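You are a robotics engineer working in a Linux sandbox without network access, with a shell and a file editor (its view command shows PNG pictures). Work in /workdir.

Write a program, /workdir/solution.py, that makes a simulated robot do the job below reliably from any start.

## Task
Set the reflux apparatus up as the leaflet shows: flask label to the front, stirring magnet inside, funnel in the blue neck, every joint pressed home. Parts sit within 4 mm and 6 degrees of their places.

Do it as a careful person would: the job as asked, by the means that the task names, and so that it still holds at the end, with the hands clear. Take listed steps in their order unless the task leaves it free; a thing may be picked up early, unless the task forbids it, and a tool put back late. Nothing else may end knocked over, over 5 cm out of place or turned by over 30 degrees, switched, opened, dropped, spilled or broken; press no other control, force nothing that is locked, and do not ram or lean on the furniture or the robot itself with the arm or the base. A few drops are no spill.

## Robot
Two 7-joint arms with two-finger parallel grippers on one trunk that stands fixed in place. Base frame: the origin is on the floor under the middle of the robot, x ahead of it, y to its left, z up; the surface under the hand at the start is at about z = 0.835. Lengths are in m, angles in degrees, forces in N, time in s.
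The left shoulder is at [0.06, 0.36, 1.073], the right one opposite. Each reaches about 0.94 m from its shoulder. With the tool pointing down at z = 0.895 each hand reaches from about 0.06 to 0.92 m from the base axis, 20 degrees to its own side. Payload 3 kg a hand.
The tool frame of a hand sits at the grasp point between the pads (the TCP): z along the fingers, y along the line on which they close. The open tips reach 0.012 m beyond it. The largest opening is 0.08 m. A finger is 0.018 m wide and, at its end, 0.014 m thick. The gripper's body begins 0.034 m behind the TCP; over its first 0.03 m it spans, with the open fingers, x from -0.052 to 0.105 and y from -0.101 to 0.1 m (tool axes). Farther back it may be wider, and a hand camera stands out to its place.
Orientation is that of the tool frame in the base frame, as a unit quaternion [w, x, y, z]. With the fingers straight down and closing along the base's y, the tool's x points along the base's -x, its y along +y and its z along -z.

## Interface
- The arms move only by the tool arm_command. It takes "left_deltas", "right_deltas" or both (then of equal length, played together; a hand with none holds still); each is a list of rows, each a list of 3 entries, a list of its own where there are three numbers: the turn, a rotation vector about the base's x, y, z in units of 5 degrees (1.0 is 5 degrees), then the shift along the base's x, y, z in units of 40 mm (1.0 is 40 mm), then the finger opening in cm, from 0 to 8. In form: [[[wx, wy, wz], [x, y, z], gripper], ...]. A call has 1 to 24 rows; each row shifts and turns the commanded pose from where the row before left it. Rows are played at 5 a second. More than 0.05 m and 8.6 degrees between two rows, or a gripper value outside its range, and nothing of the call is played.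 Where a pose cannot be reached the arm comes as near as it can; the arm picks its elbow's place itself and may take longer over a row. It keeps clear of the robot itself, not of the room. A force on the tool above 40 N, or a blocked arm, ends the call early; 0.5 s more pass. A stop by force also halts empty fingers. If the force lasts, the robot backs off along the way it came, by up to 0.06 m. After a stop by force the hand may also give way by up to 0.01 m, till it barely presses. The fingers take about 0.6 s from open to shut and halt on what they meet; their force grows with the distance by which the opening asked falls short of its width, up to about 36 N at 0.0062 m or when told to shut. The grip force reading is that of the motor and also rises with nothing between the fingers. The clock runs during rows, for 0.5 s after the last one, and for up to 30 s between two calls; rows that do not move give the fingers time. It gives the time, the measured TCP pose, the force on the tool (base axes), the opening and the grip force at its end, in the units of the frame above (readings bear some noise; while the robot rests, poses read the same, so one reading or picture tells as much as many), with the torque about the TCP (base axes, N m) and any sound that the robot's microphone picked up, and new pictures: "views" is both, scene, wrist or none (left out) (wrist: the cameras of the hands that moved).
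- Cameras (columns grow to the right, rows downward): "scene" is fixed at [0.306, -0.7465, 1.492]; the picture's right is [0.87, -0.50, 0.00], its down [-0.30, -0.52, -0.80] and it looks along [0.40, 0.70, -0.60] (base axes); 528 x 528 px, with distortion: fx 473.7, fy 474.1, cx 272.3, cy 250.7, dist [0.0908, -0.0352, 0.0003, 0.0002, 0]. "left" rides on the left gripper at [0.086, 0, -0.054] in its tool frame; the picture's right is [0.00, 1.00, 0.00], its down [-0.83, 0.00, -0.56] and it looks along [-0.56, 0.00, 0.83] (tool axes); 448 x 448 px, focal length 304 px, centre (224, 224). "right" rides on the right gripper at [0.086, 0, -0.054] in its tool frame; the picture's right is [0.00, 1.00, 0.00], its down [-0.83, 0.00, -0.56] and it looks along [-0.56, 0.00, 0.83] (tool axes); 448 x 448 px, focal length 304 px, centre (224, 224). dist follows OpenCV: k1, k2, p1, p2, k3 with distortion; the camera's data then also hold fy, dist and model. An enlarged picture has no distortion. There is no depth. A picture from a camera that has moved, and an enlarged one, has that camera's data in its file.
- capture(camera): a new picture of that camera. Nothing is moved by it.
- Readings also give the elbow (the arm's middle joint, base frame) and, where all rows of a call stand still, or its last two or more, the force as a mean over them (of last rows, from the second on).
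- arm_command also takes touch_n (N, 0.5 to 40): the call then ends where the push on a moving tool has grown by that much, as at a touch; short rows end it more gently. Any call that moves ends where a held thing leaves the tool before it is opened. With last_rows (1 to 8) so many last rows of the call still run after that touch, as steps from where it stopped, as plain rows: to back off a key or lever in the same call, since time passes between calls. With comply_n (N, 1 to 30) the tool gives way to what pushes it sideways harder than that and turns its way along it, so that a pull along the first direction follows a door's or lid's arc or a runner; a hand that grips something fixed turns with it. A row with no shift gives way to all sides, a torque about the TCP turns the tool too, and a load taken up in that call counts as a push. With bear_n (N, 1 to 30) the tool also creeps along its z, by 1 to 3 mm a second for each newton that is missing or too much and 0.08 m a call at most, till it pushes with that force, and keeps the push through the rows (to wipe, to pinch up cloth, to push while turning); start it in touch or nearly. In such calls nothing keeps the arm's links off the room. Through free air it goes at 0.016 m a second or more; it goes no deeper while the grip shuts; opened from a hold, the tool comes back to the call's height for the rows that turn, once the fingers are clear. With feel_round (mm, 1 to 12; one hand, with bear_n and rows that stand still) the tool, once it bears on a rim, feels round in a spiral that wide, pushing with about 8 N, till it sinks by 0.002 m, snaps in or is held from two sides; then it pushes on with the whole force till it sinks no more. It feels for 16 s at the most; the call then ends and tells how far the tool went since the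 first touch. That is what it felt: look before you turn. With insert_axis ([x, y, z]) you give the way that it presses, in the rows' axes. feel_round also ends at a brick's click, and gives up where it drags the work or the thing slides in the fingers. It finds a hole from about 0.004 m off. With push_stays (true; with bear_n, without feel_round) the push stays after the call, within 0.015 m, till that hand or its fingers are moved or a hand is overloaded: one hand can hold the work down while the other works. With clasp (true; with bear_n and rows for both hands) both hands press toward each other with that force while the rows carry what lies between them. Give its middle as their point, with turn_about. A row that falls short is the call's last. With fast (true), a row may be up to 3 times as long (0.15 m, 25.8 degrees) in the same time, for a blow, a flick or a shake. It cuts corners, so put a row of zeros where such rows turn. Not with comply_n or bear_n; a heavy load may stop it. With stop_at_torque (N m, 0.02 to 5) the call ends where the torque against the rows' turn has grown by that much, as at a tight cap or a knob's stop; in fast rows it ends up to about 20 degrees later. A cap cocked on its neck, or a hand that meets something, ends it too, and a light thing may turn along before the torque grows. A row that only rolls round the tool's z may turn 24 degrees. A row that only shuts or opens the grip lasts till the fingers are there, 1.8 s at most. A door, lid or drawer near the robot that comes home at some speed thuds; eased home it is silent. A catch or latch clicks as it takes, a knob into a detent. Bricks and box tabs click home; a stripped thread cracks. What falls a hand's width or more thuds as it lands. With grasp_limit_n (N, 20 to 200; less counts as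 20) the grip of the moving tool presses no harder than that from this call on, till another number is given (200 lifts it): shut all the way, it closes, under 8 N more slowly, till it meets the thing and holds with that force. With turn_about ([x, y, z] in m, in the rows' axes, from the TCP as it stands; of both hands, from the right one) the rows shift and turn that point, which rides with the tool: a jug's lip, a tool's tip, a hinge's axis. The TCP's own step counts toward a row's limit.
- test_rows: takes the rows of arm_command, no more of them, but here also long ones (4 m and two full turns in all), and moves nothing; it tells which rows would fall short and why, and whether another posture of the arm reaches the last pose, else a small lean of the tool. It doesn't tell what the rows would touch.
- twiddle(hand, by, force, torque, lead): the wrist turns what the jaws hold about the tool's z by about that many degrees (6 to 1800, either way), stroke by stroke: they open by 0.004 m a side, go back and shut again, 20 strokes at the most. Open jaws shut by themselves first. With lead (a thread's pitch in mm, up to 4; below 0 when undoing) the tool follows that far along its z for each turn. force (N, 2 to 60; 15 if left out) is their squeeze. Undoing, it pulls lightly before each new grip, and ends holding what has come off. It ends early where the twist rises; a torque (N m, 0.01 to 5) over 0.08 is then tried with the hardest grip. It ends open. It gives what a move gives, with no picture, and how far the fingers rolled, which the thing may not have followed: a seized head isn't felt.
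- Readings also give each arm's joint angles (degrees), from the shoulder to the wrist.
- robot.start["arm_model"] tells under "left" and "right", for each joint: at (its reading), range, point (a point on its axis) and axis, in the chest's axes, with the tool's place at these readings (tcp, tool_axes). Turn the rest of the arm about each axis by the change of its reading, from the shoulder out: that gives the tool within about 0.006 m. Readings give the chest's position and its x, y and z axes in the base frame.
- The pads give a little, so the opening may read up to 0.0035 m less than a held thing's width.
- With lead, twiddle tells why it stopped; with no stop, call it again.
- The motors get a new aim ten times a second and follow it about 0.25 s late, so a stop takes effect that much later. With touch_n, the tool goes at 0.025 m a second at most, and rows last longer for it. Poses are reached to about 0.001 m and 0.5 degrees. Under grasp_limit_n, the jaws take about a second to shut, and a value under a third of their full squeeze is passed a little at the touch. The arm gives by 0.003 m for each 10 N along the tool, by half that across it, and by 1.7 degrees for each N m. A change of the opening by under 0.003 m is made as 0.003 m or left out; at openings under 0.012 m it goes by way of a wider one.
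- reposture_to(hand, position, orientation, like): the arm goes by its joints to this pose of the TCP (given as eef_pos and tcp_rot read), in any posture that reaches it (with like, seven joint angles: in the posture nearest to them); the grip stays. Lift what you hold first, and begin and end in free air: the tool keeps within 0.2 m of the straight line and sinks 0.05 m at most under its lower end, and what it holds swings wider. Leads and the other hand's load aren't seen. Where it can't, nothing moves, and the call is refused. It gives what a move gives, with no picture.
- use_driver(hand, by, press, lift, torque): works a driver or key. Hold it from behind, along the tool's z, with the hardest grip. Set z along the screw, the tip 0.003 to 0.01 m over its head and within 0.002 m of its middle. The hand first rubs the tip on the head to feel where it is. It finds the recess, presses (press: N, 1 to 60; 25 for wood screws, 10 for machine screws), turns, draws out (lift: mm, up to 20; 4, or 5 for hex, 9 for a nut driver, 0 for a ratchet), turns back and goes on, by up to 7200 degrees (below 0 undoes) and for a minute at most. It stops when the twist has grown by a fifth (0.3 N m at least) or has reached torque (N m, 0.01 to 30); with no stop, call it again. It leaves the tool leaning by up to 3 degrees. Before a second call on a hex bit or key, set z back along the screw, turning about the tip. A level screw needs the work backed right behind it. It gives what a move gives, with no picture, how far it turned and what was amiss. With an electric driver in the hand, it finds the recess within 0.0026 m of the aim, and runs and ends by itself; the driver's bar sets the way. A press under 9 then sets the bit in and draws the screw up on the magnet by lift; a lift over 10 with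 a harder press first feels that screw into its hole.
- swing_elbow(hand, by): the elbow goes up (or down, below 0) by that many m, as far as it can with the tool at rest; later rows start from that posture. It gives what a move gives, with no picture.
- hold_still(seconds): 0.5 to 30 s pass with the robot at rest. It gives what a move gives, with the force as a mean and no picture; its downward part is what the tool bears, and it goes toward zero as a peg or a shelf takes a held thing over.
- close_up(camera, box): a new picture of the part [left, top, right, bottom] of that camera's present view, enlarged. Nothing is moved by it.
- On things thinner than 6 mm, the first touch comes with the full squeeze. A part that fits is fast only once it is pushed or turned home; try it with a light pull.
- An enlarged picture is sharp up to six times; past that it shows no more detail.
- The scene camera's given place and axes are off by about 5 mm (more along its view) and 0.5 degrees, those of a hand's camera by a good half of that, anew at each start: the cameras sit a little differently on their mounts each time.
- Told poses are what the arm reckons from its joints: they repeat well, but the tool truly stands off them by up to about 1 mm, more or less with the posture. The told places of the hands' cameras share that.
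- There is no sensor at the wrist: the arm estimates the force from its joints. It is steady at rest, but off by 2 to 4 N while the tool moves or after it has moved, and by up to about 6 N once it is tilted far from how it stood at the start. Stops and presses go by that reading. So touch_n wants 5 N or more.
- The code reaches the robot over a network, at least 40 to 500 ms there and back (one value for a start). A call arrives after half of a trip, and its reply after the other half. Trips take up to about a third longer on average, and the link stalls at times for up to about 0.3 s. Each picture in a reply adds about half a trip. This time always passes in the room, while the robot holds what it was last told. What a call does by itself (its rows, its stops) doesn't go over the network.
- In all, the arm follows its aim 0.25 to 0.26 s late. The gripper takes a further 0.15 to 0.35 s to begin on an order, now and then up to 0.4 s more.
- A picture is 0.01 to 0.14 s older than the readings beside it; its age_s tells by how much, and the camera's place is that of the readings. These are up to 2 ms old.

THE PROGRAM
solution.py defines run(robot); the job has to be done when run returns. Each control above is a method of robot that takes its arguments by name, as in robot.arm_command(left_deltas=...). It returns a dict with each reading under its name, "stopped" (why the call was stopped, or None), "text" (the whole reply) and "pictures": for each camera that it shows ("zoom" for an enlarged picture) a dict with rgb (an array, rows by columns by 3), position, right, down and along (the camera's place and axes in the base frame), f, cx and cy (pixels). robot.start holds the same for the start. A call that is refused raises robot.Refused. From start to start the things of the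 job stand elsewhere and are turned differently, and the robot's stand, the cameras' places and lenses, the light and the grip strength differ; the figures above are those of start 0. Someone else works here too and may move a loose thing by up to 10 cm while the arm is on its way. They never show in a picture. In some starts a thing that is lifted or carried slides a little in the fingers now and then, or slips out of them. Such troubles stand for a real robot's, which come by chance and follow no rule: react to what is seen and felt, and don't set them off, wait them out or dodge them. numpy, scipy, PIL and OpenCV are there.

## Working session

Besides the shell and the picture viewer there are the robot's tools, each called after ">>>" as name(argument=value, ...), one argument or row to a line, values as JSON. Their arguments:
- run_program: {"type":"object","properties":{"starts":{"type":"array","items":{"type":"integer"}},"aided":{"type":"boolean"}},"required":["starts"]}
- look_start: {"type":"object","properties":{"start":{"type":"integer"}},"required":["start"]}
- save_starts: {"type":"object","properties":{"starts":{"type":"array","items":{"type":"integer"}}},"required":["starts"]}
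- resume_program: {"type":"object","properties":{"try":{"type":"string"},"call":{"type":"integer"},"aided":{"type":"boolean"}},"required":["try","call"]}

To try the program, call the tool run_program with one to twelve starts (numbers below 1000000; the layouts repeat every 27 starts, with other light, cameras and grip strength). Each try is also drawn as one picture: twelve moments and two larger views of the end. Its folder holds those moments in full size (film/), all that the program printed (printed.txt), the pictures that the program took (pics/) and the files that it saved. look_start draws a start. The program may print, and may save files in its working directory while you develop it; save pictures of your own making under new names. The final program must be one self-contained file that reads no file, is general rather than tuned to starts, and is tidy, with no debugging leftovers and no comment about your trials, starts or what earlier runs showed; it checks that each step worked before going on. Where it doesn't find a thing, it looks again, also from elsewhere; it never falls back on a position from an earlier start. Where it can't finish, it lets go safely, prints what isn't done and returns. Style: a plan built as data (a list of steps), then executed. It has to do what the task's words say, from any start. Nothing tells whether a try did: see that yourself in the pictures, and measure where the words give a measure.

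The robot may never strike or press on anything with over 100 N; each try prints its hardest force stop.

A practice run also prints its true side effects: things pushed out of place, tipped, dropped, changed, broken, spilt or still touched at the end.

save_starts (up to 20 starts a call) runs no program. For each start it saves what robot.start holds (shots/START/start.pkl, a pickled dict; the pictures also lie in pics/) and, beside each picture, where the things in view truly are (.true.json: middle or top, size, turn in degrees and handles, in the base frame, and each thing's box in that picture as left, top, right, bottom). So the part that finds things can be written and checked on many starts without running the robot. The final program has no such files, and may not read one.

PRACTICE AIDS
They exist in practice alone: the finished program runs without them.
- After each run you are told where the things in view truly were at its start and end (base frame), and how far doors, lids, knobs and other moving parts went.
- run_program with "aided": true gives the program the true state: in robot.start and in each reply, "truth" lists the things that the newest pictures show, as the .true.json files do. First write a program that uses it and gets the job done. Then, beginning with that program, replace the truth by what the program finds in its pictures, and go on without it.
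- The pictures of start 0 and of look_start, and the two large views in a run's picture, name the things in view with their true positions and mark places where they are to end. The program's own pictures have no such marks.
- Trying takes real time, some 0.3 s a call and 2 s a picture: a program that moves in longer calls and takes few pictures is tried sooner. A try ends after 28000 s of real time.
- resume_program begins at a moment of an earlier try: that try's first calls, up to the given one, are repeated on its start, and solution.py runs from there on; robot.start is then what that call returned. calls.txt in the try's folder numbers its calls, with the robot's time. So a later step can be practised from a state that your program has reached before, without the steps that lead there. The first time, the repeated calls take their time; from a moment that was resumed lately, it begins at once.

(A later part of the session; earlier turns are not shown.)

```bash
cd /workdir; cat src/d_find.py
```

```text
# ---------------------------------------------------------------- finding things

# Each hue's direction (degrees) in the plane of log(r/g) and log(g/b), its tolerance, and how vivid it is at least.
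HUES = {RED: (5, 16, 0.45), ORANGE: (47, 16, 0.2), YELLOW: (85, 14, 0.27), GREEN: (148, 25, 0.45), BLUE: (238, 28, 0.35)}
LIGHT = GLASS


def ramp(values, low, high):
    return np.clip((values - low) / (high - low), 0, 1)


def smooth_level(grey, mask):
    """The smooth brightness of a face, fitted past what lies on it."""
    v, u = np.nonzero(mask)
    x, y = (u - u.mean()) / 100, (v - v.mean()) / 100
    terms = np.stack([x ** i * y ** j for i in range(4) for j in range(4 - i)], 1)
    values, level = grey[mask], np.full(len(u), np.median(grey[mask]))
    for width in (25, 12, 6):
        weight = 1 / (1 + ((values - level) / width) ** 4)
        normal = (terms.T * weight) @ terms + np.diag([0.0] + [1e-3 * len(u)] * 9)
        level = terms @ np.linalg.solve(normal, terms.T @ (weight * values))
    return level


class Tints:
    """For each pixel of a view, how much it speaks for (+1) or against (-1) each material; 0 where it cannot tell."""

    def __init__(self, view, known):
        self.view, n = view, view.size
        rgb = cv2.GaussianBlur(view.rgb.astype(np.float32), (0, 0), 0.7)
        grey = rgb.mean(2)
        plain = (np.ptp(rgb, axis=2) < 0.4 * grey) & (grey > 70) & (rgb.max(2) < 250)
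        if plain.sum() > 500:
            rgb /= np.median(rgb[plain] / grey[plain, None], 0)
        red, green, blue = np.moveaxis(np.log(rgb + 12), 2, 0)
        hue, vivid = np.degrees(np.arctan2(green - blue, red - green)), np.hypot(green - blue, red - green)
        self.rays = view.rays(np.stack(np.meshgrid(*[np.arange(1, n, 2.0)] * 2), -1))
        self.depth = np.full(self.rays.shape[:2], 9.0)
        ground = cv2.resize(self.trace_room(known), (n, n), interpolation=cv2.INTER_NEAREST)
        floor = cv2.morphologyEx(cv2.blur(grey, (3, 3)), cv2.MORPH_OPEN, np.ones((n // 10,) * 2))
        excess = grey - cv2.blur(np.minimum(floor, 75), (15, 15))
        light, white = ramp(excess, 22, 52), ramp(excess, 40, 100)
        tells = (ground > 0) & (cv2.erode(ground, np.ones((5, 5))) == cv2.dilate(ground, np.ones((5, 5))))
        for face in np.unique(ground[tells & (ground > 1)]):
            on = tells & (ground == face)
            level = smooth_level(grey, on)
            white[on] = np.where(level > 240, 0.5, 0.15 + 0.85 * ramp(grey[on] - level, 5, 20))
            light[on] = np.maximum(white[on], 0.25 + 0.25 * ramp(level - grey[on], 8, 20))
        self.maps = np.zeros((n, n, STEEL + 1), np.float16)
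        hued = np.zeros((n, n), np.float32)
        for material, (angle, tolerance, least) in HUES.items():
            like = ramp(abs(wrap(hue - angle)), 1.4 * tolerance, tolerance) * ramp(vivid, 0.7 * least, 1.1 * least)
            like *= ramp(rgb.max(2), 45, 60)
            self.maps[..., material] = np.maximum(2 * like - 1, light * 0.5 - 1) * (ground > 0)
            hued = np.maximum(hued, like)
        self.maps[..., WHITE] = ((2 * white - 1) * (1 - hued) - 0.3 * hued) * tells
        self.maps[..., LIGHT] = ((2 * light - 1) * (1 - hued) - 0.3 * hued) * tells
        self.maps[..., STEEL] = cv2.dilate(self.maps[..., LIGHT].astype(np.float32), np.ones((3, 3)))
        self.maps[..., NOTHING] = (1 - 2 * np.maximum(light, hued)) * tells
        for shape, T in view.screens:
            self.explain(shape, T)

    def cast(self, shape, T):
        """The distance to a placed shape along the ray of every second pixel."""
        corners = apply(T, list(itertools.product(*np.transpose(shape.bounds))))
        pixels, depth = self.view.project(corners)
        low, high = np.zeros(2, int), np.array(self.depth.shape)
        if depth.min() > 0.02:
            low, high = (np.clip(edge, 0, high).astype(int) for edge in (pixels.min(0) / 2, pixels.max(0) / 2 + 1))
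        window, reach = np.s_[low[1]:high[1], low[0]:high[0]], np.full(self.depth.shape, 9.0)
        rays = self.rays[window]
        if rays.size:
            eye = apply(inverse(T), self.view.eye)
            reach[window] = shape.cast(eye, rays.reshape(-1, 3) @ T[:3, :3])[0].reshape(rays.shape[:2])
        return reach

    def trace_room(self, known):
        """Number the ground behind each pixel: 1 for the counter, from 2 on for the racks' faces, else 0."""
        grounds = np.full(self.depth.shape, not known, np.uint8)
        for name, (shape, T) in known.items():
            if name in PARTS:
                continue
            reach = self.cast(shape, T)
            nearer = reach < self.depth
            self.depth[nearer] = reach[nearer]
            at = apply(inverse(T), self.view.eye + self.rays[nearer] * reach[nearer, None]) / MM
            ground = (name == "counter") * (at[:, 2] > -0.5)
            if name == "racks":
                ground = np.zeros(len(at), int)
                for k, (middle, half, height) in enumerate(RACKS):
                    gap = np.c_[abs(at[:, :2] - middle) - half, at[:, 2] - height]
                    on = (gap < 1).all(1)
                    screw = (gap[:, :2] > -11).all(1) & (gap[:, 2] > -0.5)
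                    ground[on] = np.where(screw, 0, 2 + 3 * k + gap.argmax(1))[on]
                for x, y, radius, _ in RACK_HOLES:
                    ground[np.hypot(at[:, 0] - x, at[:, 1] - y) < radius + 1] = 1
            grounds[nearer] = ground
        return grounds

    def explain(self, shape, T):
        """Take the pixels that a found thing covers out of the search."""
        reach = self.cast(shape, T)
        self.depth = np.minimum(self.depth, reach)
        covered = cv2.resize((reach < 9).astype(np.uint8), self.maps.shape[:2], interpolation=cv2.INTER_NEAREST)
        covered = cv2.dilate(covered, np.ones((4, 4))) > 0
        own = {*shape.cones[:, 9], *(box[2] for box in shape.boxes), *([BLUE] if shape is PARTS["block"].shape else [])}
        self.maps[covered] *= (self.maps[covered] > 0) & [m in HUES and m not in own for m in range(STEEL + 1)]

    def at(self, points, materials):
        pixels, depth = self.view.project(points)
        inside = (depth > 0.03) & (pixels > 0).all(-1) & (pixels < self.view.size).all(-1)
        u, v = np.moveaxis(np.where(inside[..., None], pixels, 0).astype(int), -1, 0)
        reach = np.linalg.norm(points - self.view.eye, axis=-1)
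        return self.maps[v, u, materials].astype(np.float32) * (inside & (reach < self.depth[v // 2, u // 2] + 6 * MM))


@functools.cache
def spine(shape):
    """A few points well inside a shape, and their materials."""
    rows = []
    for cone in shape.cones:
        count = int(round(cone[6] / (6 * MM)))
        rows += [[*(cone[:3] + cone[3:6] * cone[6] * (k + 0.5) / count), cone[9]] for k in range(count)]
    rows = np.array(rows + [[*T[:3, 3], material] for T, _, material in shape.boxes[:1]])
    rows = rows[np.unique(np.linspace(0, len(rows) - 1, 8).astype(int))]
    return rows[:, :3], rows[:, 3].astype(int)


@functools.cache
def probes(shape, count=160):
    """Pairs of points just outside and just inside a shape, with their normals and the materials within."""
    rng, skin = np.random.default_rng(0), shape.skin(0.002)
    points = skin[rng.integers(len(skin), size=4000)] + 4 * MM * unit(rng.standard_normal((4000, 3)))
    points = points[shape.distance(points) > 1.5 * MM]
    normals = unit(np.stack([shape.distance(points + d) - shape.distance(points - d) for d in np.eye(3) * MM], 1))
    surface = points - normals * shape.distance(points)[:, None]
    features, chosen = np.c_[surface / shape.extent, 0.4 * normals], [0]
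    gaps = np.full(len(points), np.inf)
    for _ in range(count - 1):
        gaps = np.minimum(gaps, np.linalg.norm(features - features[chosen[-1]], axis=1))
        chosen.append(gaps.argmax())
    surface, normals = surface[chosen], normals[chosen]
    inner = surface - 2 * MM * normals
    materials = np.array([shape.cast(p + 3 * MM * n, -n[None])[1][0] for p, n in zip(inner, normals)])
    kept = materials != NOTHING
    return (surface + 2.5 * MM * normals)[kept], inner[kept], normals[kept], materials[kept]


class Search:
    """The search for things in a set of views, in a world of things that are known already."""

    def __init__(self, views, world):
        self.views, self.world = views, world
        self.tints = [Tints(view, world.things) for view in views]
        self.rng = np.random.default_rng(1)
        for name in world.things:
            if name in PARTS:
                self.explain(name)

    def explain(self, name):
        for tints in self.tints:
            tints.explain(*self.world.things[name])

    def near(self, point, border=-30):
        """The views that have this point in them, the nearest first."""
        return sorted((t for t in self.tints if t.view.sees(np.array([point]), border=border, screened=False)[0]),
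                      key=lambda t: np.linalg.norm(t.view.eye - point))

    def anchors(self, material, count, region):
        """The places at which the most views show this material; region is None or a centre and a radius."""
        points, heights = [np.zeros((0, 3))], np.arange(4, 180, 4) * MM
        for tints in self.tints:
            inner = cv2.distanceTransform((tints.maps[..., material] > 0.4).astype(np.uint8), cv2.DIST_L2, 3)
            v, u = np.nonzero((inner > 1.5) & (inner >= cv2.dilate(inner, np.ones((5, 5)))))
            pick = self.rng.permutation(len(u))[:150]
            rays = tints.view.rays(np.c_[u[pick], v[pick]] + 0.5)
            rays = rays[rays[:, 2] < -0.2]
            line = tints.view.eye + rays[:, None] * ((TABLE + heights - tints.view.eye[2]) / rays[:, 2:])[..., None]
            best = self.agreement(line, material).argmax(1) if len(rays) else []
            points.append(line[np.arange(len(rays)), best])
        points = np.vstack(points)
        if region:
            points = points[np.linalg.norm(points - region[0], axis=1) < region[1]]
        score, chosen = self.agreement(points, material), []
        while len(chosen) < count and len(score) and score.max() > 0.25:
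            chosen.append(points[score.argmax()])
            score[np.linalg.norm(points - chosen[-1], axis=1) < (12 if material in HUES else 20) * MM] = -1
        return chosen

    def agreement(self, points, material):
        around = np.vstack([np.zeros(3), np.eye(3), -np.eye(3)]) * 3 * MM
        values = np.array([t.at(points[..., None, :] + around[:1 if points.ndim > 2 else 7], material).mean(-1)
                           for t in self.tints])
        return values.sum(0) / ((values != 0).sum(0) + 1.5)

    def score(self, shape, poses):
        """How well the colours in and beside the outline agree with each pose, from -1 to 1."""
        outer, inner, normals, materials = probes(shape)
        outer, inner, normals = apply(poses, outer), apply(poses, inner), normals @ np.swapaxes(poses[:, :3, :3], 1, 2)
        worth = np.where(np.isin(materials, list(HUES)), 2.0, 1.0)
        sums = np.zeros((2, 2, len(poses)))
        for tints in self.near(inner.mean((0, 1)))[:7]:
            facing = dot(normals, unit(tints.view.eye - inner.mean(1))[:, None])
            for k, (points, kinds, weight) in enumerate(((inner, materials, ramp(facing, -0.3, 0) * (1.1 - facing) * worth),
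                                                         (outer, np.zeros_like(materials), ramp(abs(facing), 0.4, 0.1)))):
                n, m = np.nonzero(weight > 0)
                values, weight = tints.at(points[n, m], kinds[m]), (weight / weight.sum(1, keepdims=True))[n, m]
                sums[k] += [np.bincount(n, weight * x, len(poses)) for x in (values, values != 0)]
        sunk = np.maximum(TABLE - inner[..., 2].min(1), 0)
        return [0.6, 0.4] @ (sums[:, 0] / (sums[:, 1] + 0.8)) - sunk / (20 * MM)

    def climb(self, part, T):
        """Random search round a pose."""
        shape = part.shape
        for shift in (5 * MM, 3 * MM, 1.5 * MM):
            spins = self.rng.standard_normal((160, 3)) * min(0.35, 1.5 * shift / shape.extent)
            R = Rotation.from_rotvec(spins).as_matrix() @ T[:3, :3]
            if part.period == 360 and shape.extent < 0.095:
                R[::2] = R[::2] @ turn(EZ, self.rng.uniform(0, 360, 80))
            pivot = shape.middle * EZ
            poses = frame(R, apply(T, pivot) + self.rng.standard_normal((160, 3)) * shift * 0.7 - R @ pivot)
            poses[0] = T
            score = self.score(shape, poses)
            T = poses[score.argmax()]
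        return T, score.max()

    def guesses(self, name, region=None):
        """Rough poses of a part with their scores, the best first."""
        part, found = PARTS[name], []
        core, materials = spine(part.shape)
        k = np.arange(int(250 + 6000 * part.shape.extent * (name != "flask"))) + 0.5
        z = 1 - 2 * k / len(k)
        ways = np.c_[np.sqrt(1 - z * z) * np.cos(2.4 * k), np.sqrt(1 - z * z) * np.sin(2.4 * k), z]
        resting = np.array([*(turn(EZ, np.arange(0, 360, 6)) @ turn(EY, part.lying) @ EZ), EZ, -EZ])
        turns = np.array([axes_from(way, EZ) for way in [*ways, *resting]])
        bonus = np.r_[np.zeros(len(ways)), np.full(len(resting), 0.04)]
        if part.period == 360:
            rolls = turn(EZ, np.arange(0, 360, 22.5 if name == "flask" else 90))
            turns, bonus = (turns[:, None] @ rolls).reshape(-1, 3, 3), np.repeat(bonus, len(rolls))
            turns, bonus = np.vstack([turns, turn(EZ, np.arange(0, 360, 15))]), np.r_[bonus, np.full(24, 0.04)]
        for material, points in part.anchors:
            bonuses = np.repeat(bonus, len(points))
            for anchor in self.anchors(material, 4 if material in HUES else 24, region):
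                poses = frame(turns[:, None], anchor - points @ np.swapaxes(turns, 1, 2)).reshape(-1, 4, 4)
                centres = apply(poses, core)
                kept = np.flatnonzero(centres[..., 2].min(1) > TABLE)
                rough = sum(t.at(centres[kept], materials).mean(1) for t in self.near(anchor))
                kept = kept[np.argsort(-rough)[:300]] if len(kept) and np.ndim(rough) else []
                if len(kept):
                    score = self.score(part.shape, poses[kept]) + bonuses[kept]
                    for group in (bonuses[kept] > 0, bonuses[kept] == 0):
                        if group.any():
                            found.append((poses[kept][group][score[group].argmax()], score[group].max()))
        found = distinct(part, found, 6 * MM)[:8]
        return distinct(part, [self.climb(part, T) for T, _ in found], 5 * MM)

    def part(self, name, region=None):
        """The best fit of a part, with its merit."""
        part, best = PARTS[name], (Fit(np.eye(4)), 0.0)
        guesses = self.guesses(name, region)
        for T, score in guesses[:5]:
            if score < guesses[0][1] - 0.25:
                break
            views = [t.view for t in self.near(apply(T, part.shape.middle), 10)[:7]]
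            for start in variants(name, T):
                fit = fit_part(name, start, views, self.world, 3 * MM)
                if (rest := at_rest(name, fit.pose, self.world)) is not None:
                    level = fit_resting(name, rest, views, self.world, 1.5 * MM)
                    fit = level if level.quality > fit.quality - (0.2 if name == "magnet" else 0.04) else fit
                merit = 0.5 * (fit.quality + self.score(part.shape, fit.pose[None])[0]) - self.world.misfit(name, fit.pose)
                if merit > best[1]:
                    best = fit, merit
        return best

    def upright(self, shape, points, materials, places, yaws):
        """The place and the yaw on the counter at which points of an upright thing meet their materials best."""
        def score(poses):
            values = np.array([t.at(apply(poses, points), materials) for t in self.tints])
            return (values.sum(0) / ((values != 0).sum(0) + 1)).mean(1)
        poses = frame(p=np.c_[places, np.full(len(places), TABLE)])
        poses = poses[np.argsort(-score(poses @ frame(turn(EZ, np.median(yaws)))))[:8]]
        poses = (poses[:, None] @ frame(turn(EZ, yaws))).reshape(-1, 4, 4)
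        T = poses[score(poses).argmax()]
        views = [t.view for t in self.tints]
        others = list(self.world.things.values())
        fit = fit_pose(shape, T, views, [6 * MM, 6 * MM, 0.3 * MM], [0.02, 0.02, np.ptp(yaws[:2]) / 2 + 0.05],
                       others, step=shape.extent / 25)
        return fit_pose(shape, fit.pose, views, [2 * MM, 2 * MM, 0.3 * MM], [0.02, 0.02, np.ptp(yaws[:2]) / 4 + 0.05],
                        others, step=shape.extent / 25)

    def racks(self):
        points = [(x + a * i + 7 * i * out, y + b * j, height) for (x, y), (a, b), height in RACKS
                  for i in (-1, 1) for j in np.linspace(-0.6, 0.6, 3) for out in (-1, 1)]
        points += [(x + a * i, y + b * j + 7 * j * out, height) for (x, y), (a, b), height in RACKS
                   for i in (-0.5, 0.5) for j in (-1, 1) for out in (-1, 1)]
        return self.upright(FURNITURE["racks"], np.array(points) * MM, np.tile([LIGHT, NOTHING], len(points) // 2),
                            grid(0.5, 0.78, -0.6, -0.1, 0.008), np.zeros(2))

    def leaflet(self):
        corners, room = LEAFLET.marks[:, :3], self.world.things["racks"][1][:3, 3]
        across, up = unit(corners[1] - corners[0]), unit(corners[3] - corners[0])
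        points = [corners[0] + across * d + up * 0.012 * out for d in np.linspace(0.03, 0.39, 6) for out in (1, -1)]
        points += [corner + up * d + across * 0.012 * out * side for corner, side in zip(corners, (1, -1))
                   for d in (0.015, 0.035, 0.06) for out in (1, -1)]
        return self.upright(LEAFLET, np.array(points), np.tile([LIGHT, NOTHING], len(points) // 2),
                            room[:2] + grid(0.25, 0.48, -0.05, 0.4, 0.008), np.arange(-12, 13, 3.0))

    def block(self):
        spokes = turn(EZ, np.arange(0, 360, 30)) @ EX
        well = np.array([57.9, 52.2, 37]) + np.vstack([np.zeros(3), spokes[::2] * 7])
        points = np.vstack([spokes * 62 + (0, 0, 35.5), spokes * 76 + (0, 0, 35.5), well]) * MM
        room = self.world.things["racks"][1][:3, 3]
        return self.upright(PARTS["block"].shape, points, np.repeat([LIGHT, NOTHING, LIGHT], [12, 12, 7]),
                            room[:2] + grid(-0.08, 0.46, -0.2, 0.72, 0.007), np.arange(0, 360, 5.0))


def grid(x0, x1, y0, y1, step):
    return np.stack(np.meshgrid(np.arange(x0, x1, step), np.arange(y0, y1, step)), -1).reshape(-1, 2)


def alike(part, A, B, within):
    """Whether two poses put both ends of a part's axis in the same places."""
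    ends = np.array(part.shape.bounds) * EZ
    return np.linalg.norm(apply(A, ends) - apply(B, ends), axis=1).max() < within


def distinct(part, scored, within):
    """Scored poses, the best first, without those that are like a better one."""
    kept = []
    for T, score in sorted(scored, key=lambda pair: -pair[1]):
        if not any(alike(part, T, other, within) for other, _ in kept):
            kept.append((T, score))
    return kept


def variants(name, T):
    """A pose, and those that look much like it from afar."""
    part = PARTS[name]
    middle = part.shape.middle * EZ
    if name in ("adaptor", "sleeve", "condenser"):
        return [T, T @ frame(turn(EX, 180), 2 * middle)]
    return [T]


def at_rest(name, T, world):
    """The pose near this one in which the part lies or stands level on what is under it, if there is one."""
    part = PARTS[name]
    tilt, middle = angle_between(T[:3, 2], EZ), apply(T, part.shape.middle * EZ)
    level = min((0, part.lying, 180), key=lambda t: abs(t - tilt))
    if abs(level - tilt) > min(np.degrees((6 if name == "magnet" else 2.5) * MM / part.shape.extent), 35):
        return None
    T = turned_about(T, turn(np.cross(EZ, T[:3, 2] + 1e-9), level - tilt), middle)
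    foot = apply(T, part.shape.skin(0.005))[:, 2].min() - world.pose("racks")[2, 3]
    drop = min((foot - height * MM for height in (0, *(rack[2] for rack in RACKS))), key=abs)
    return shifted(T, -drop * EZ) if abs(drop) < 3 * MM else None


def roll_error(name, tilt):
    """How far (degrees) to search a part's turn about its own axis, where its axis is known to this tilt."""
    return {0: 0.01, 45: 12, 60: 12, 360: tilt * (1 if name in ("flask", "block") else 2.5)}[PARTS[name].period]


def screens_for(name, world):
    return [thing for other, thing in world.things.items() if other not in (name, "counter", "shelf")]


def fit_part(name, T, views, world, shift, tilt=None):
    """Fit a part near a pose, free in all directions."""
    shape = PARTS[name].shape
    tilt = tilt or min(1.3 * np.degrees(shift / shape.extent), 14)
    return fit_pose(shape, T, views, shift, [tilt, tilt, roll_error(name, tilt)], screens_for(name, world),
                    T[:3, :3], shape.middle * EZ)


def fit_resting(name, T, views, world, shift):
    """Fit a part that keeps its height and its tilt."""
    shape, axes = PARTS[name].shape, axes_from(T[:3, 2], EZ)
    tilt, upward = min(1.3 * np.degrees(shift / shape.extent), 12), axes[2] ** 2
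    tilts = 0.2 * min(tilt, 4) + upward * tilt
    tilts[2] = roll_error(name, tilt)
    return fit_pose(shape, T, views, 0.5 * MM + (1 - upward) * shift, tilts, screens_for(name, world),
                    axes, shape.middle * EZ)
```

```bash
cd /workdir; cat src/e_arm.py src/f_world.py src/h_rig.py
```

```text
# ---------------------------------------------------------------- kinematics

class Arm:
    """Forward and inverse kinematics of one arm, from the model that the robot tells."""

    def __init__(self, start, hand):
        model, self.hand = start["arm_model"][hand], hand
        chest = frame(np.transpose(start["chest axes"]), start["chest position"])
        self.low, self.high = np.transpose(model["range"])
        self.points, self.axes = apply(chest, model["point"]), unit(model["axis"]) @ chest[:3, :3].T
        self.tool = chest @ frame(axes_from(model["tool_axes"][2], np.array(model["tool_axes"][0])), model["tcp"])
        links = self.links(-np.array(model["at"]))
        self.points = np.array([apply(link, point) for link, point in zip(links, self.points)])
        self.axes = np.array([link[:3, :3] @ axis for link, axis in zip(links, self.axes)])
        self.tool = links[6] @ self.tool
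        self.shoulder, self.elbow, self.wrist = self.points[[0, 3, 4]]
        self.low[3] = 34.0

    def links(self, q):
        """How each link has moved from where it is with all joints at zero."""
        links, T = [], np.eye(4)
        for k in range(7):
            R = turn(self.axes[k], q[..., k])
            T = T @ frame(R, self.points[k] - R @ self.points[k])
            links.append(T)
        return links

    def pose(self, q):
        return self.links(q)[6] @ self.tool

    def balls(self, q):
        """Centres and radii of balls that cover the upper arm, the forearm and the wrist."""
        links = self.links(q)
        up, side = unit(self.wrist - self.shoulder), self.axes[5]
        out = np.cross(up, side)
        groups = [(2, [self.shoulder + up * 0.14, self.shoulder + up * 0.25, self.elbow], [0.085, 0.085, 0.095]),
                  (4, [self.wrist - up * 0.28, self.wrist - up * 0.19], [0.075, 0.08]),
                  (4, [self.wrist - up * d + side * s for d in (0.1, 0.0) for s in (-0.06, 0.06)], [0.06] * 4),
                  (5, [self.wrist, self.wrist + out * 0.085 + up * 0.03, self.wrist + out * 0.088 - up * 0.035],
                   [0.06, 0.06, 0.052])]
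        return (np.concatenate([apply(links[k], centres) for k, centres, _ in groups], -2),
                np.concatenate([radii for _, _, radii in groups]))

    def postures(self, T, keep=6):
        """For each of a stack of tool poses, a few different joint postures and their strains, the easiest first."""
        up, normal = unit(self.wrist - self.shoulder), self.axes[3]
        upper, fore = self.elbow - self.shoulder, self.wrist - self.elbow
        a, b = np.linalg.norm(upper), np.linalg.norm(fore)
        q7 = np.arange(self.low[6] + 6, self.high[6] - 5, 5.0)
        back = inverse(self.pose(np.outer(q7, np.eye(7)[6])))
        reach = apply(T, apply(back, self.wrist)) - self.shoulder
        pin = (back[:, :3, :3] @ self.axes[5]) @ np.swapaxes(T[:, :3, :3], 1, 2)
        span, way = np.linalg.norm(reach, axis=-1), unit(reach)
        with np.errstate(all="ignore"):
            at_shoulder = np.arccos((a * a + span * span - b * b) / (2 * a * span))
            at_wrist = np.arccos((b * b + span * span - a * a) / (2 * b * span))
            upper_lean = at_shoulder + np.radians(angle_between(upper, up))
            fore_lean = -at_wrist - np.radians(angle_between(fore, up))
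            first = unit(pin - dot(pin, way)[..., None] * way)
            cos = -dot(pin, way) / (np.tan(fore_lean) * dot(pin, first))
            sin = np.sqrt(1 - cos * cos)
        crest = np.stack([cos[..., None] * first + sign * sin[..., None] * np.cross(way, first) for sign in (1, -1)], 2)
        level = unit(np.cross(EZ, way))[:, :, None] * SIDE[self.hand]
        swivel = np.degrees(np.arctan2(dot(crest, level), crest[..., 2] / np.hypot(way[..., :1], way[..., 1:2])))
        n, k, branch = np.nonzero((swivel > -50) & (swivel < 120))
        crest, swivel, way, pin = crest[n, k, branch], swivel[n, k, branch], way[n, k], pin[n, k]
        arm, forearm = (np.cos(lean[n, k])[:, None] * way + np.sin(lean[n, k])[:, None] * crest
                        for lean in (upper_lean, fore_lean))
        hinge, sense = np.cross(crest, way), self.axes @ up
        q1 = angle_about(self.axes[0], np.cross(normal, up), arm)
        q1 = np.where(abs(q1) > 110, wrap(q1 + 180), q1)
        axle = turn(self.axes[0], q1) @ normal
        q = np.stack([q1, angle_about(axle, up, arm), angle_about(sense[2] * arm, axle, hinge),
                      angle_about(hinge, arm, forearm), angle_about(sense[4] * forearm, hinge, pin),
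                      angle_about(pin, forearm, T[n, :3, 2]), q7[k]], -1)
        strain = self.strain(q) + 0.4 * ((swivel - 10) / 80) ** 2 + 0.15 * (q[:, 2] / 100) ** 2
        family = np.clip((swivel + 50) // 34, 0, 4).astype(int) * 2 + (abs(q[:, 4]) > 90)
        order = np.argsort(-strain)
        best, strains = np.zeros((len(T), 10, 7)), np.full((len(T), 10), np.inf)
        best[n[order], family[order]], strains[n[order], family[order]] = q[order], strain[order]
        order = np.argsort(strains, 1)[:, :keep]
        return np.take_along_axis(best, order[..., None], 1), np.take_along_axis(strains, order, 1)

    def strain(self, q):
        """How awkward postures are: 0 at ease, about 1 near a joint's end, infinite past it."""
        margin = np.minimum(q - self.low, self.high - q)
        strain = (np.maximum(1 - margin / [30, 20, 30, 22, 30, 25, 25], 0) ** 2).sum(-1)
        return np.where((margin > 4).all(-1), strain, np.inf)

    def jacobian(self, q, point):
        """The tool's pose, and how each joint shifts a point of the tool (first three rows) and turns it."""
        links = self.links(q)
        T = links[6] @ self.tool
        axes = np.stack([link[..., :3, :3] @ axis for link, axis in zip(links, self.axes)], -2)
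        centres = np.stack([apply(link, centre) for link, centre in zip(links, self.points)], -2)
        return T, np.swapaxes(np.concatenate([np.cross(axes, apply(T, point)[..., None, :] - centres), axes], -1), -1, -2)

    def nudge(self, q, point, goals):
        """Postures near the given ones that bring a point of the tool to the goals, whichever way the tool turns."""
        weights = np.array([1.0, 1.0, 1.0, 1.0, 0.15, 0.15, 0.05])
        for _ in range(5):
            T, J = self.jacobian(q, point)
            q = np.clip(q + least_step(J[..., :3, :], goals - apply(T, point), weights, 1e-3), self.low + 4, self.high - 4)
        return q

    def follow(self, q, goals):
        """The postures to which a short straight move of the tool leads, and their strains."""
        for _ in range(4):
            T, J = self.jacobian(q, np.zeros(3))
            error = np.concatenate([goals[..., :3, 3] - T[..., :3, 3],
                                    0.5 * np.cross(T[..., :3, :3], goals[..., :3, :3], axis=-2).sum(-1)], -1)
            q = q + least_step(J, error, np.ones(7), 2e-4)
        return q, np.where(abs(error).max(-1) < 0.004, self.strain(q), np.inf)


def least_step(J, error, weights, damping):
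    """The least joint step (degrees) that removes an error."""
    across = np.swapaxes(J, -1, -2)
    pull = np.linalg.solve((J * weights) @ across + damping * np.eye(J.shape[-2]), error[..., None])
    return np.degrees(weights * (across @ pull)[..., 0])


# ---------------------------------------------------------------- the world and collisions

class Balls:
    """A shape made of balls, in the base frame."""

    def __init__(self, centres, radii):
        self.centres, self.radii = centres, radii
        self.bounds = (centres - radii[:, None]).min(0), (centres + radii[:, None]).max(0)
        self.middle, self.extent = np.mean(self.bounds, 0), np.linalg.norm(self.bounds[1] - self.bounds[0]) / 2

    def distance(self, points):
        squares = dot(points, points)[:, None] - 2 * points @ self.centres.T + dot(self.centres, self.centres)
        return (np.sqrt(np.maximum(squares, 0)) - self.radii).min(1)

    def cast(self, origin, rays):
        along = rays @ (self.centres - origin).T
        inside = self.radii ** 2 - dot(self.centres - origin, self.centres - origin) + along ** 2
        return np.where((inside > 0) & (along > 0), along - np.sqrt(abs(inside)), 9.0).min(1), None


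class World:
    """What is known of the room: each thing's shape and pose."""

    def __init__(self, things=()):
        self.things = dict(things)

    def put(self, name, T):
        self.things[name] = (PARTS[name].shape, T)

    def pose(self, name):
        return self.things[name][1]

    def without(self, *names):
        return World({name: thing for name, thing in self.things.items() if name not in names})

    def plus(self, name, T):
        return World({**self.things, name: (PARTS[name].shape, T)})

    def joined(self, things):
        return World({**self.things, **things})

    def clearance(self, points, radii=0.0, cap=0.03):
        """The least gap between the things and each set of balls; the last axis but one runs over a set."""
        flat = points.reshape(-1, 3)
        radii = np.broadcast_to(radii, points.shape[:-1]).ravel()
        gap = np.full(len(flat), cap)
        if len(flat) == 0:
            return np.zeros(points.shape[:-2])
        columns, reach = np.ascontiguousarray(flat.T), radii.max() + cap
        for shape, T in self.things.values():
            middle, half = apply(T, shape.middle), abs(T[:3, :3]) @ (shape.bounds[1] - shape.middle) + reach
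            near = np.flatnonzero(abs(columns[2] - middle[2]) < half[2])
            for k in (1, 0):
                near = near[abs(columns[k, near] - middle[k]) < half[k]]
            if len(near):
                gap[near] = np.minimum(gap[near], shape.distance(apply(inverse(T), flat[near])) - radii[near])
        return gap.reshape(points.shape[:-1]).min(-1)

    def misfit(self, name, T):
        """How far a pose is from resting on something: 0 if it just touches, 0.1 for each 4 mm afloat or sunk."""
        gap = self.without(name).clearance(apply(T, PARTS[name].shape.skin(0.005)))
        return max(abs(float(gap)) - 2 * MM, 0) * 25

    def hand_gap(self, tools, openings):
        """How far the gripper stays from the things at each pose; its body is given 6 mm more than the fingers."""
        spread = np.sign(FINGER_POINTS[:, 1:2]) * EY * np.reshape(openings, (-1, 1, 1)) / 2
        gap = self.clearance(apply(tools, FINGER_POINTS + spread), cap=0.02)
        free = gap > 0
        gap[free] = np.minimum(gap[free], self.clearance(apply(tools[free], BODY_POINTS), 6 * MM, 0.02))
        return gap


FINGER_POINTS = np.concatenate([hand_shape(2, False).skin(0.009)]) 
FINGER_POINTS = FINGER_POINTS - np.sign(FINGER_POINTS[:, 1:2]) * EY * 0.999 * MM
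BODY_POINTS = hand_shape(0).skin(0.014)
BODY_POINTS = BODY_POINTS[BODY_POINTS[:, 2] < -33.5 * MM]


# ---------------------------------------------------------------- the robot

OPEN = 0.08
FINGER_BOXES = ([10, 290, 160, 440], [288, 290, 438, 440])


class Trouble(Exception):
    """Something did not go as planned; the step may be tried again."""


class Rig:
    """The robot's readings, cameras and plain motions."""

    def __init__(self, robot):
        self.robot, self.readings = robot, dict(robot.start)
        self.arms = {hand: Arm(robot.start, hand) for hand in HANDS}
        self.lenses = {hand: Lens() for hand in HANDS}
        self.aim = {hand: self.tool(hand) for hand in HANDS}
        self.jaws = {hand: OPEN for hand in HANDS}

    def call(self, control, **arguments):
        reply = getattr(self.robot, control)(**arguments)
        self.readings.update(reply)
        return reply

    def tool(self, hand):
        w, x, y, z = self.readings[hand + "_tcp_rot"]
        return frame(Rotation.from_quat([x, y, z, w]).as_matrix(), self.readings[hand + "_eef_pos"])

    def joints(self, hand):
        return np.array(self.readings[hand + "_joint angles"], float)

    def width(self, hand):
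        return self.readings[hand + "_grip_width"]

    def force(self, hand):
        return np.array(self.readings[hand + "_ft_force"], float)

    def body(self, hand):
        """One arm and its hand as things to keep clear of."""
        return {hand + " arm": (Balls(*self.arms[hand].balls(self.joints(hand))), np.eye(4)),
                hand + " hand": (hand_shape(2 * round(self.width(hand) / MM / 2)), self.tool(hand))}

    def move(self, hand, goal, step=0.02, rest=0, **options):
        """Move the tool in a straight line, by so far in a row, and then rest for some rows. Gives the last reply."""
        start = self.aim[hand]
        distance, angle = separation(start, goal)
        count = int(max(1, np.ceil(distance / step), np.ceil(angle / (200 * step))))
        spin = np.degrees(rotvec(goal[:3, :3] @ start[:3, :3].T)) / 5 / count
        shift = (goal[:3, 3] - start[:3, 3]) / 0.04 / count
        rows = [[spin.tolist(), shift.tolist(), self.jaws[hand] * 100]] * count + self.still(hand) * rest
        for first in range(0, len(rows), 24):
            reply = self.call("arm_command", **{hand + "_deltas": rows[first:first + 24]}, **options)
            if reply["stopped"]:
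                self.aim[hand] = self.tool(hand)
                return reply
        self.aim[hand] = goal
        return reply

    def still(self, hand):
        return [[[0, 0, 0], [0, 0, 0], self.jaws[hand] * 100]]

    def grip(self, hand, opening):
        """Open or shut the fingers and give their opening."""
        self.jaws[hand] = float(np.clip(opening, 0, OPEN))
        self.call("arm_command", **{hand + "_deltas": self.still(hand) * 3})
        return self.width(hand)

    def travel(self, hand, path, goal):
        """Follow a path of postures by the joints, in legs that keep close to it, and end at the goal."""
        arm, at = self.arms[hand], 0
        while at < len(path) - 1:
            to = at + 1
            while to < len(path) - 1 and self.straight(arm, path[at:to + 2]):
                to += 1
            pose = goal if to == len(path) - 1 else arm.pose(path[to])
            try:
                reply = self.call("reposture_to", hand=hand, position=pose[:3, 3].tolist(), like=path[to].tolist(),
                                  orientation=np.roll(Rotation.from_matrix(pose[:3, :3]).as_quat(), 1).tolist())
            except self.robot.Refused as refusal:
                raise Trouble(f"the {hand} arm could not go its way ({refusal})")
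            self.aim[hand] = self.tool(hand) if reply["stopped"] else pose
            if reply["stopped"]:
                raise Trouble(f"the {hand} arm was stopped on its way ({reply['stopped']})")
            at = to

    @staticmethod
    def straight(arm, path):
        """Whether turning the joints evenly from the first posture to the last stays near the ones between."""
        span = path[-1] - path[0]
        even = path[0] + np.clip((path - path[0]) @ span / (span @ span + 1e-9), 0, 1)[:, None] * span
        corners = np.array([(0, 0, 0.05), (0.1, 0.1, -0.06), (0.1, -0.1, -0.06)])
        stray = np.linalg.norm(apply(arm.pose(even), corners) - apply(arm.pose(path), corners), axis=-1)
        return abs(span).max() < 60 and stray.max() < 7 * MM

    def look(self, hand, centre=None, radius=0.0, box=None):
        """A view from a hand's camera: the whole picture, or a close-up of a box or of a ball in the room."""
        if centre is not None:
            x, y, depth = apply(inverse(self.tool(hand) @ MOUNT), centre)
            half = int(np.clip(304 * radius / max(depth, 0.02), 38, 224))
            u, v = np.clip(np.array([x, y]) * 304 / max(depth, 0.02) + 224, half, 448 - half).astype(int).tolist()
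            box = [u - half, v - half, u + half, v + half] if half < 200 else None
        if box:
            picture = self.call("close_up", camera=hand, box=box)["pictures"]["zoom"]
        else:
            picture = self.call("capture", camera=hand)["pictures"][hand]
        fingers = hand_shape(round(self.width(hand) / MM), False), self.tool(hand)
        return View(picture, self.tool(hand)[:3, 3], self.lenses[hand], [fingers, *self.body(OTHER[hand]).values()])

    def calibrate(self, views):
        """Find how the hands' cameras truly sit, and set the given views (hand, view) right."""
        for hand in HANDS:
            self.lenses[hand].tcp = find_tcp([view for side, view in views if side == hand],
                                             [self.look(hand, box=box) for box in FINGER_BOXES], self.width(hand))
        for hand, R in find_turns(views, self.lenses).items():
            self.lenses[hand].turn = R
        for hand, view in views:
            view.pose = self.lenses[hand].pose(view.told_axes, view.tcp)
```

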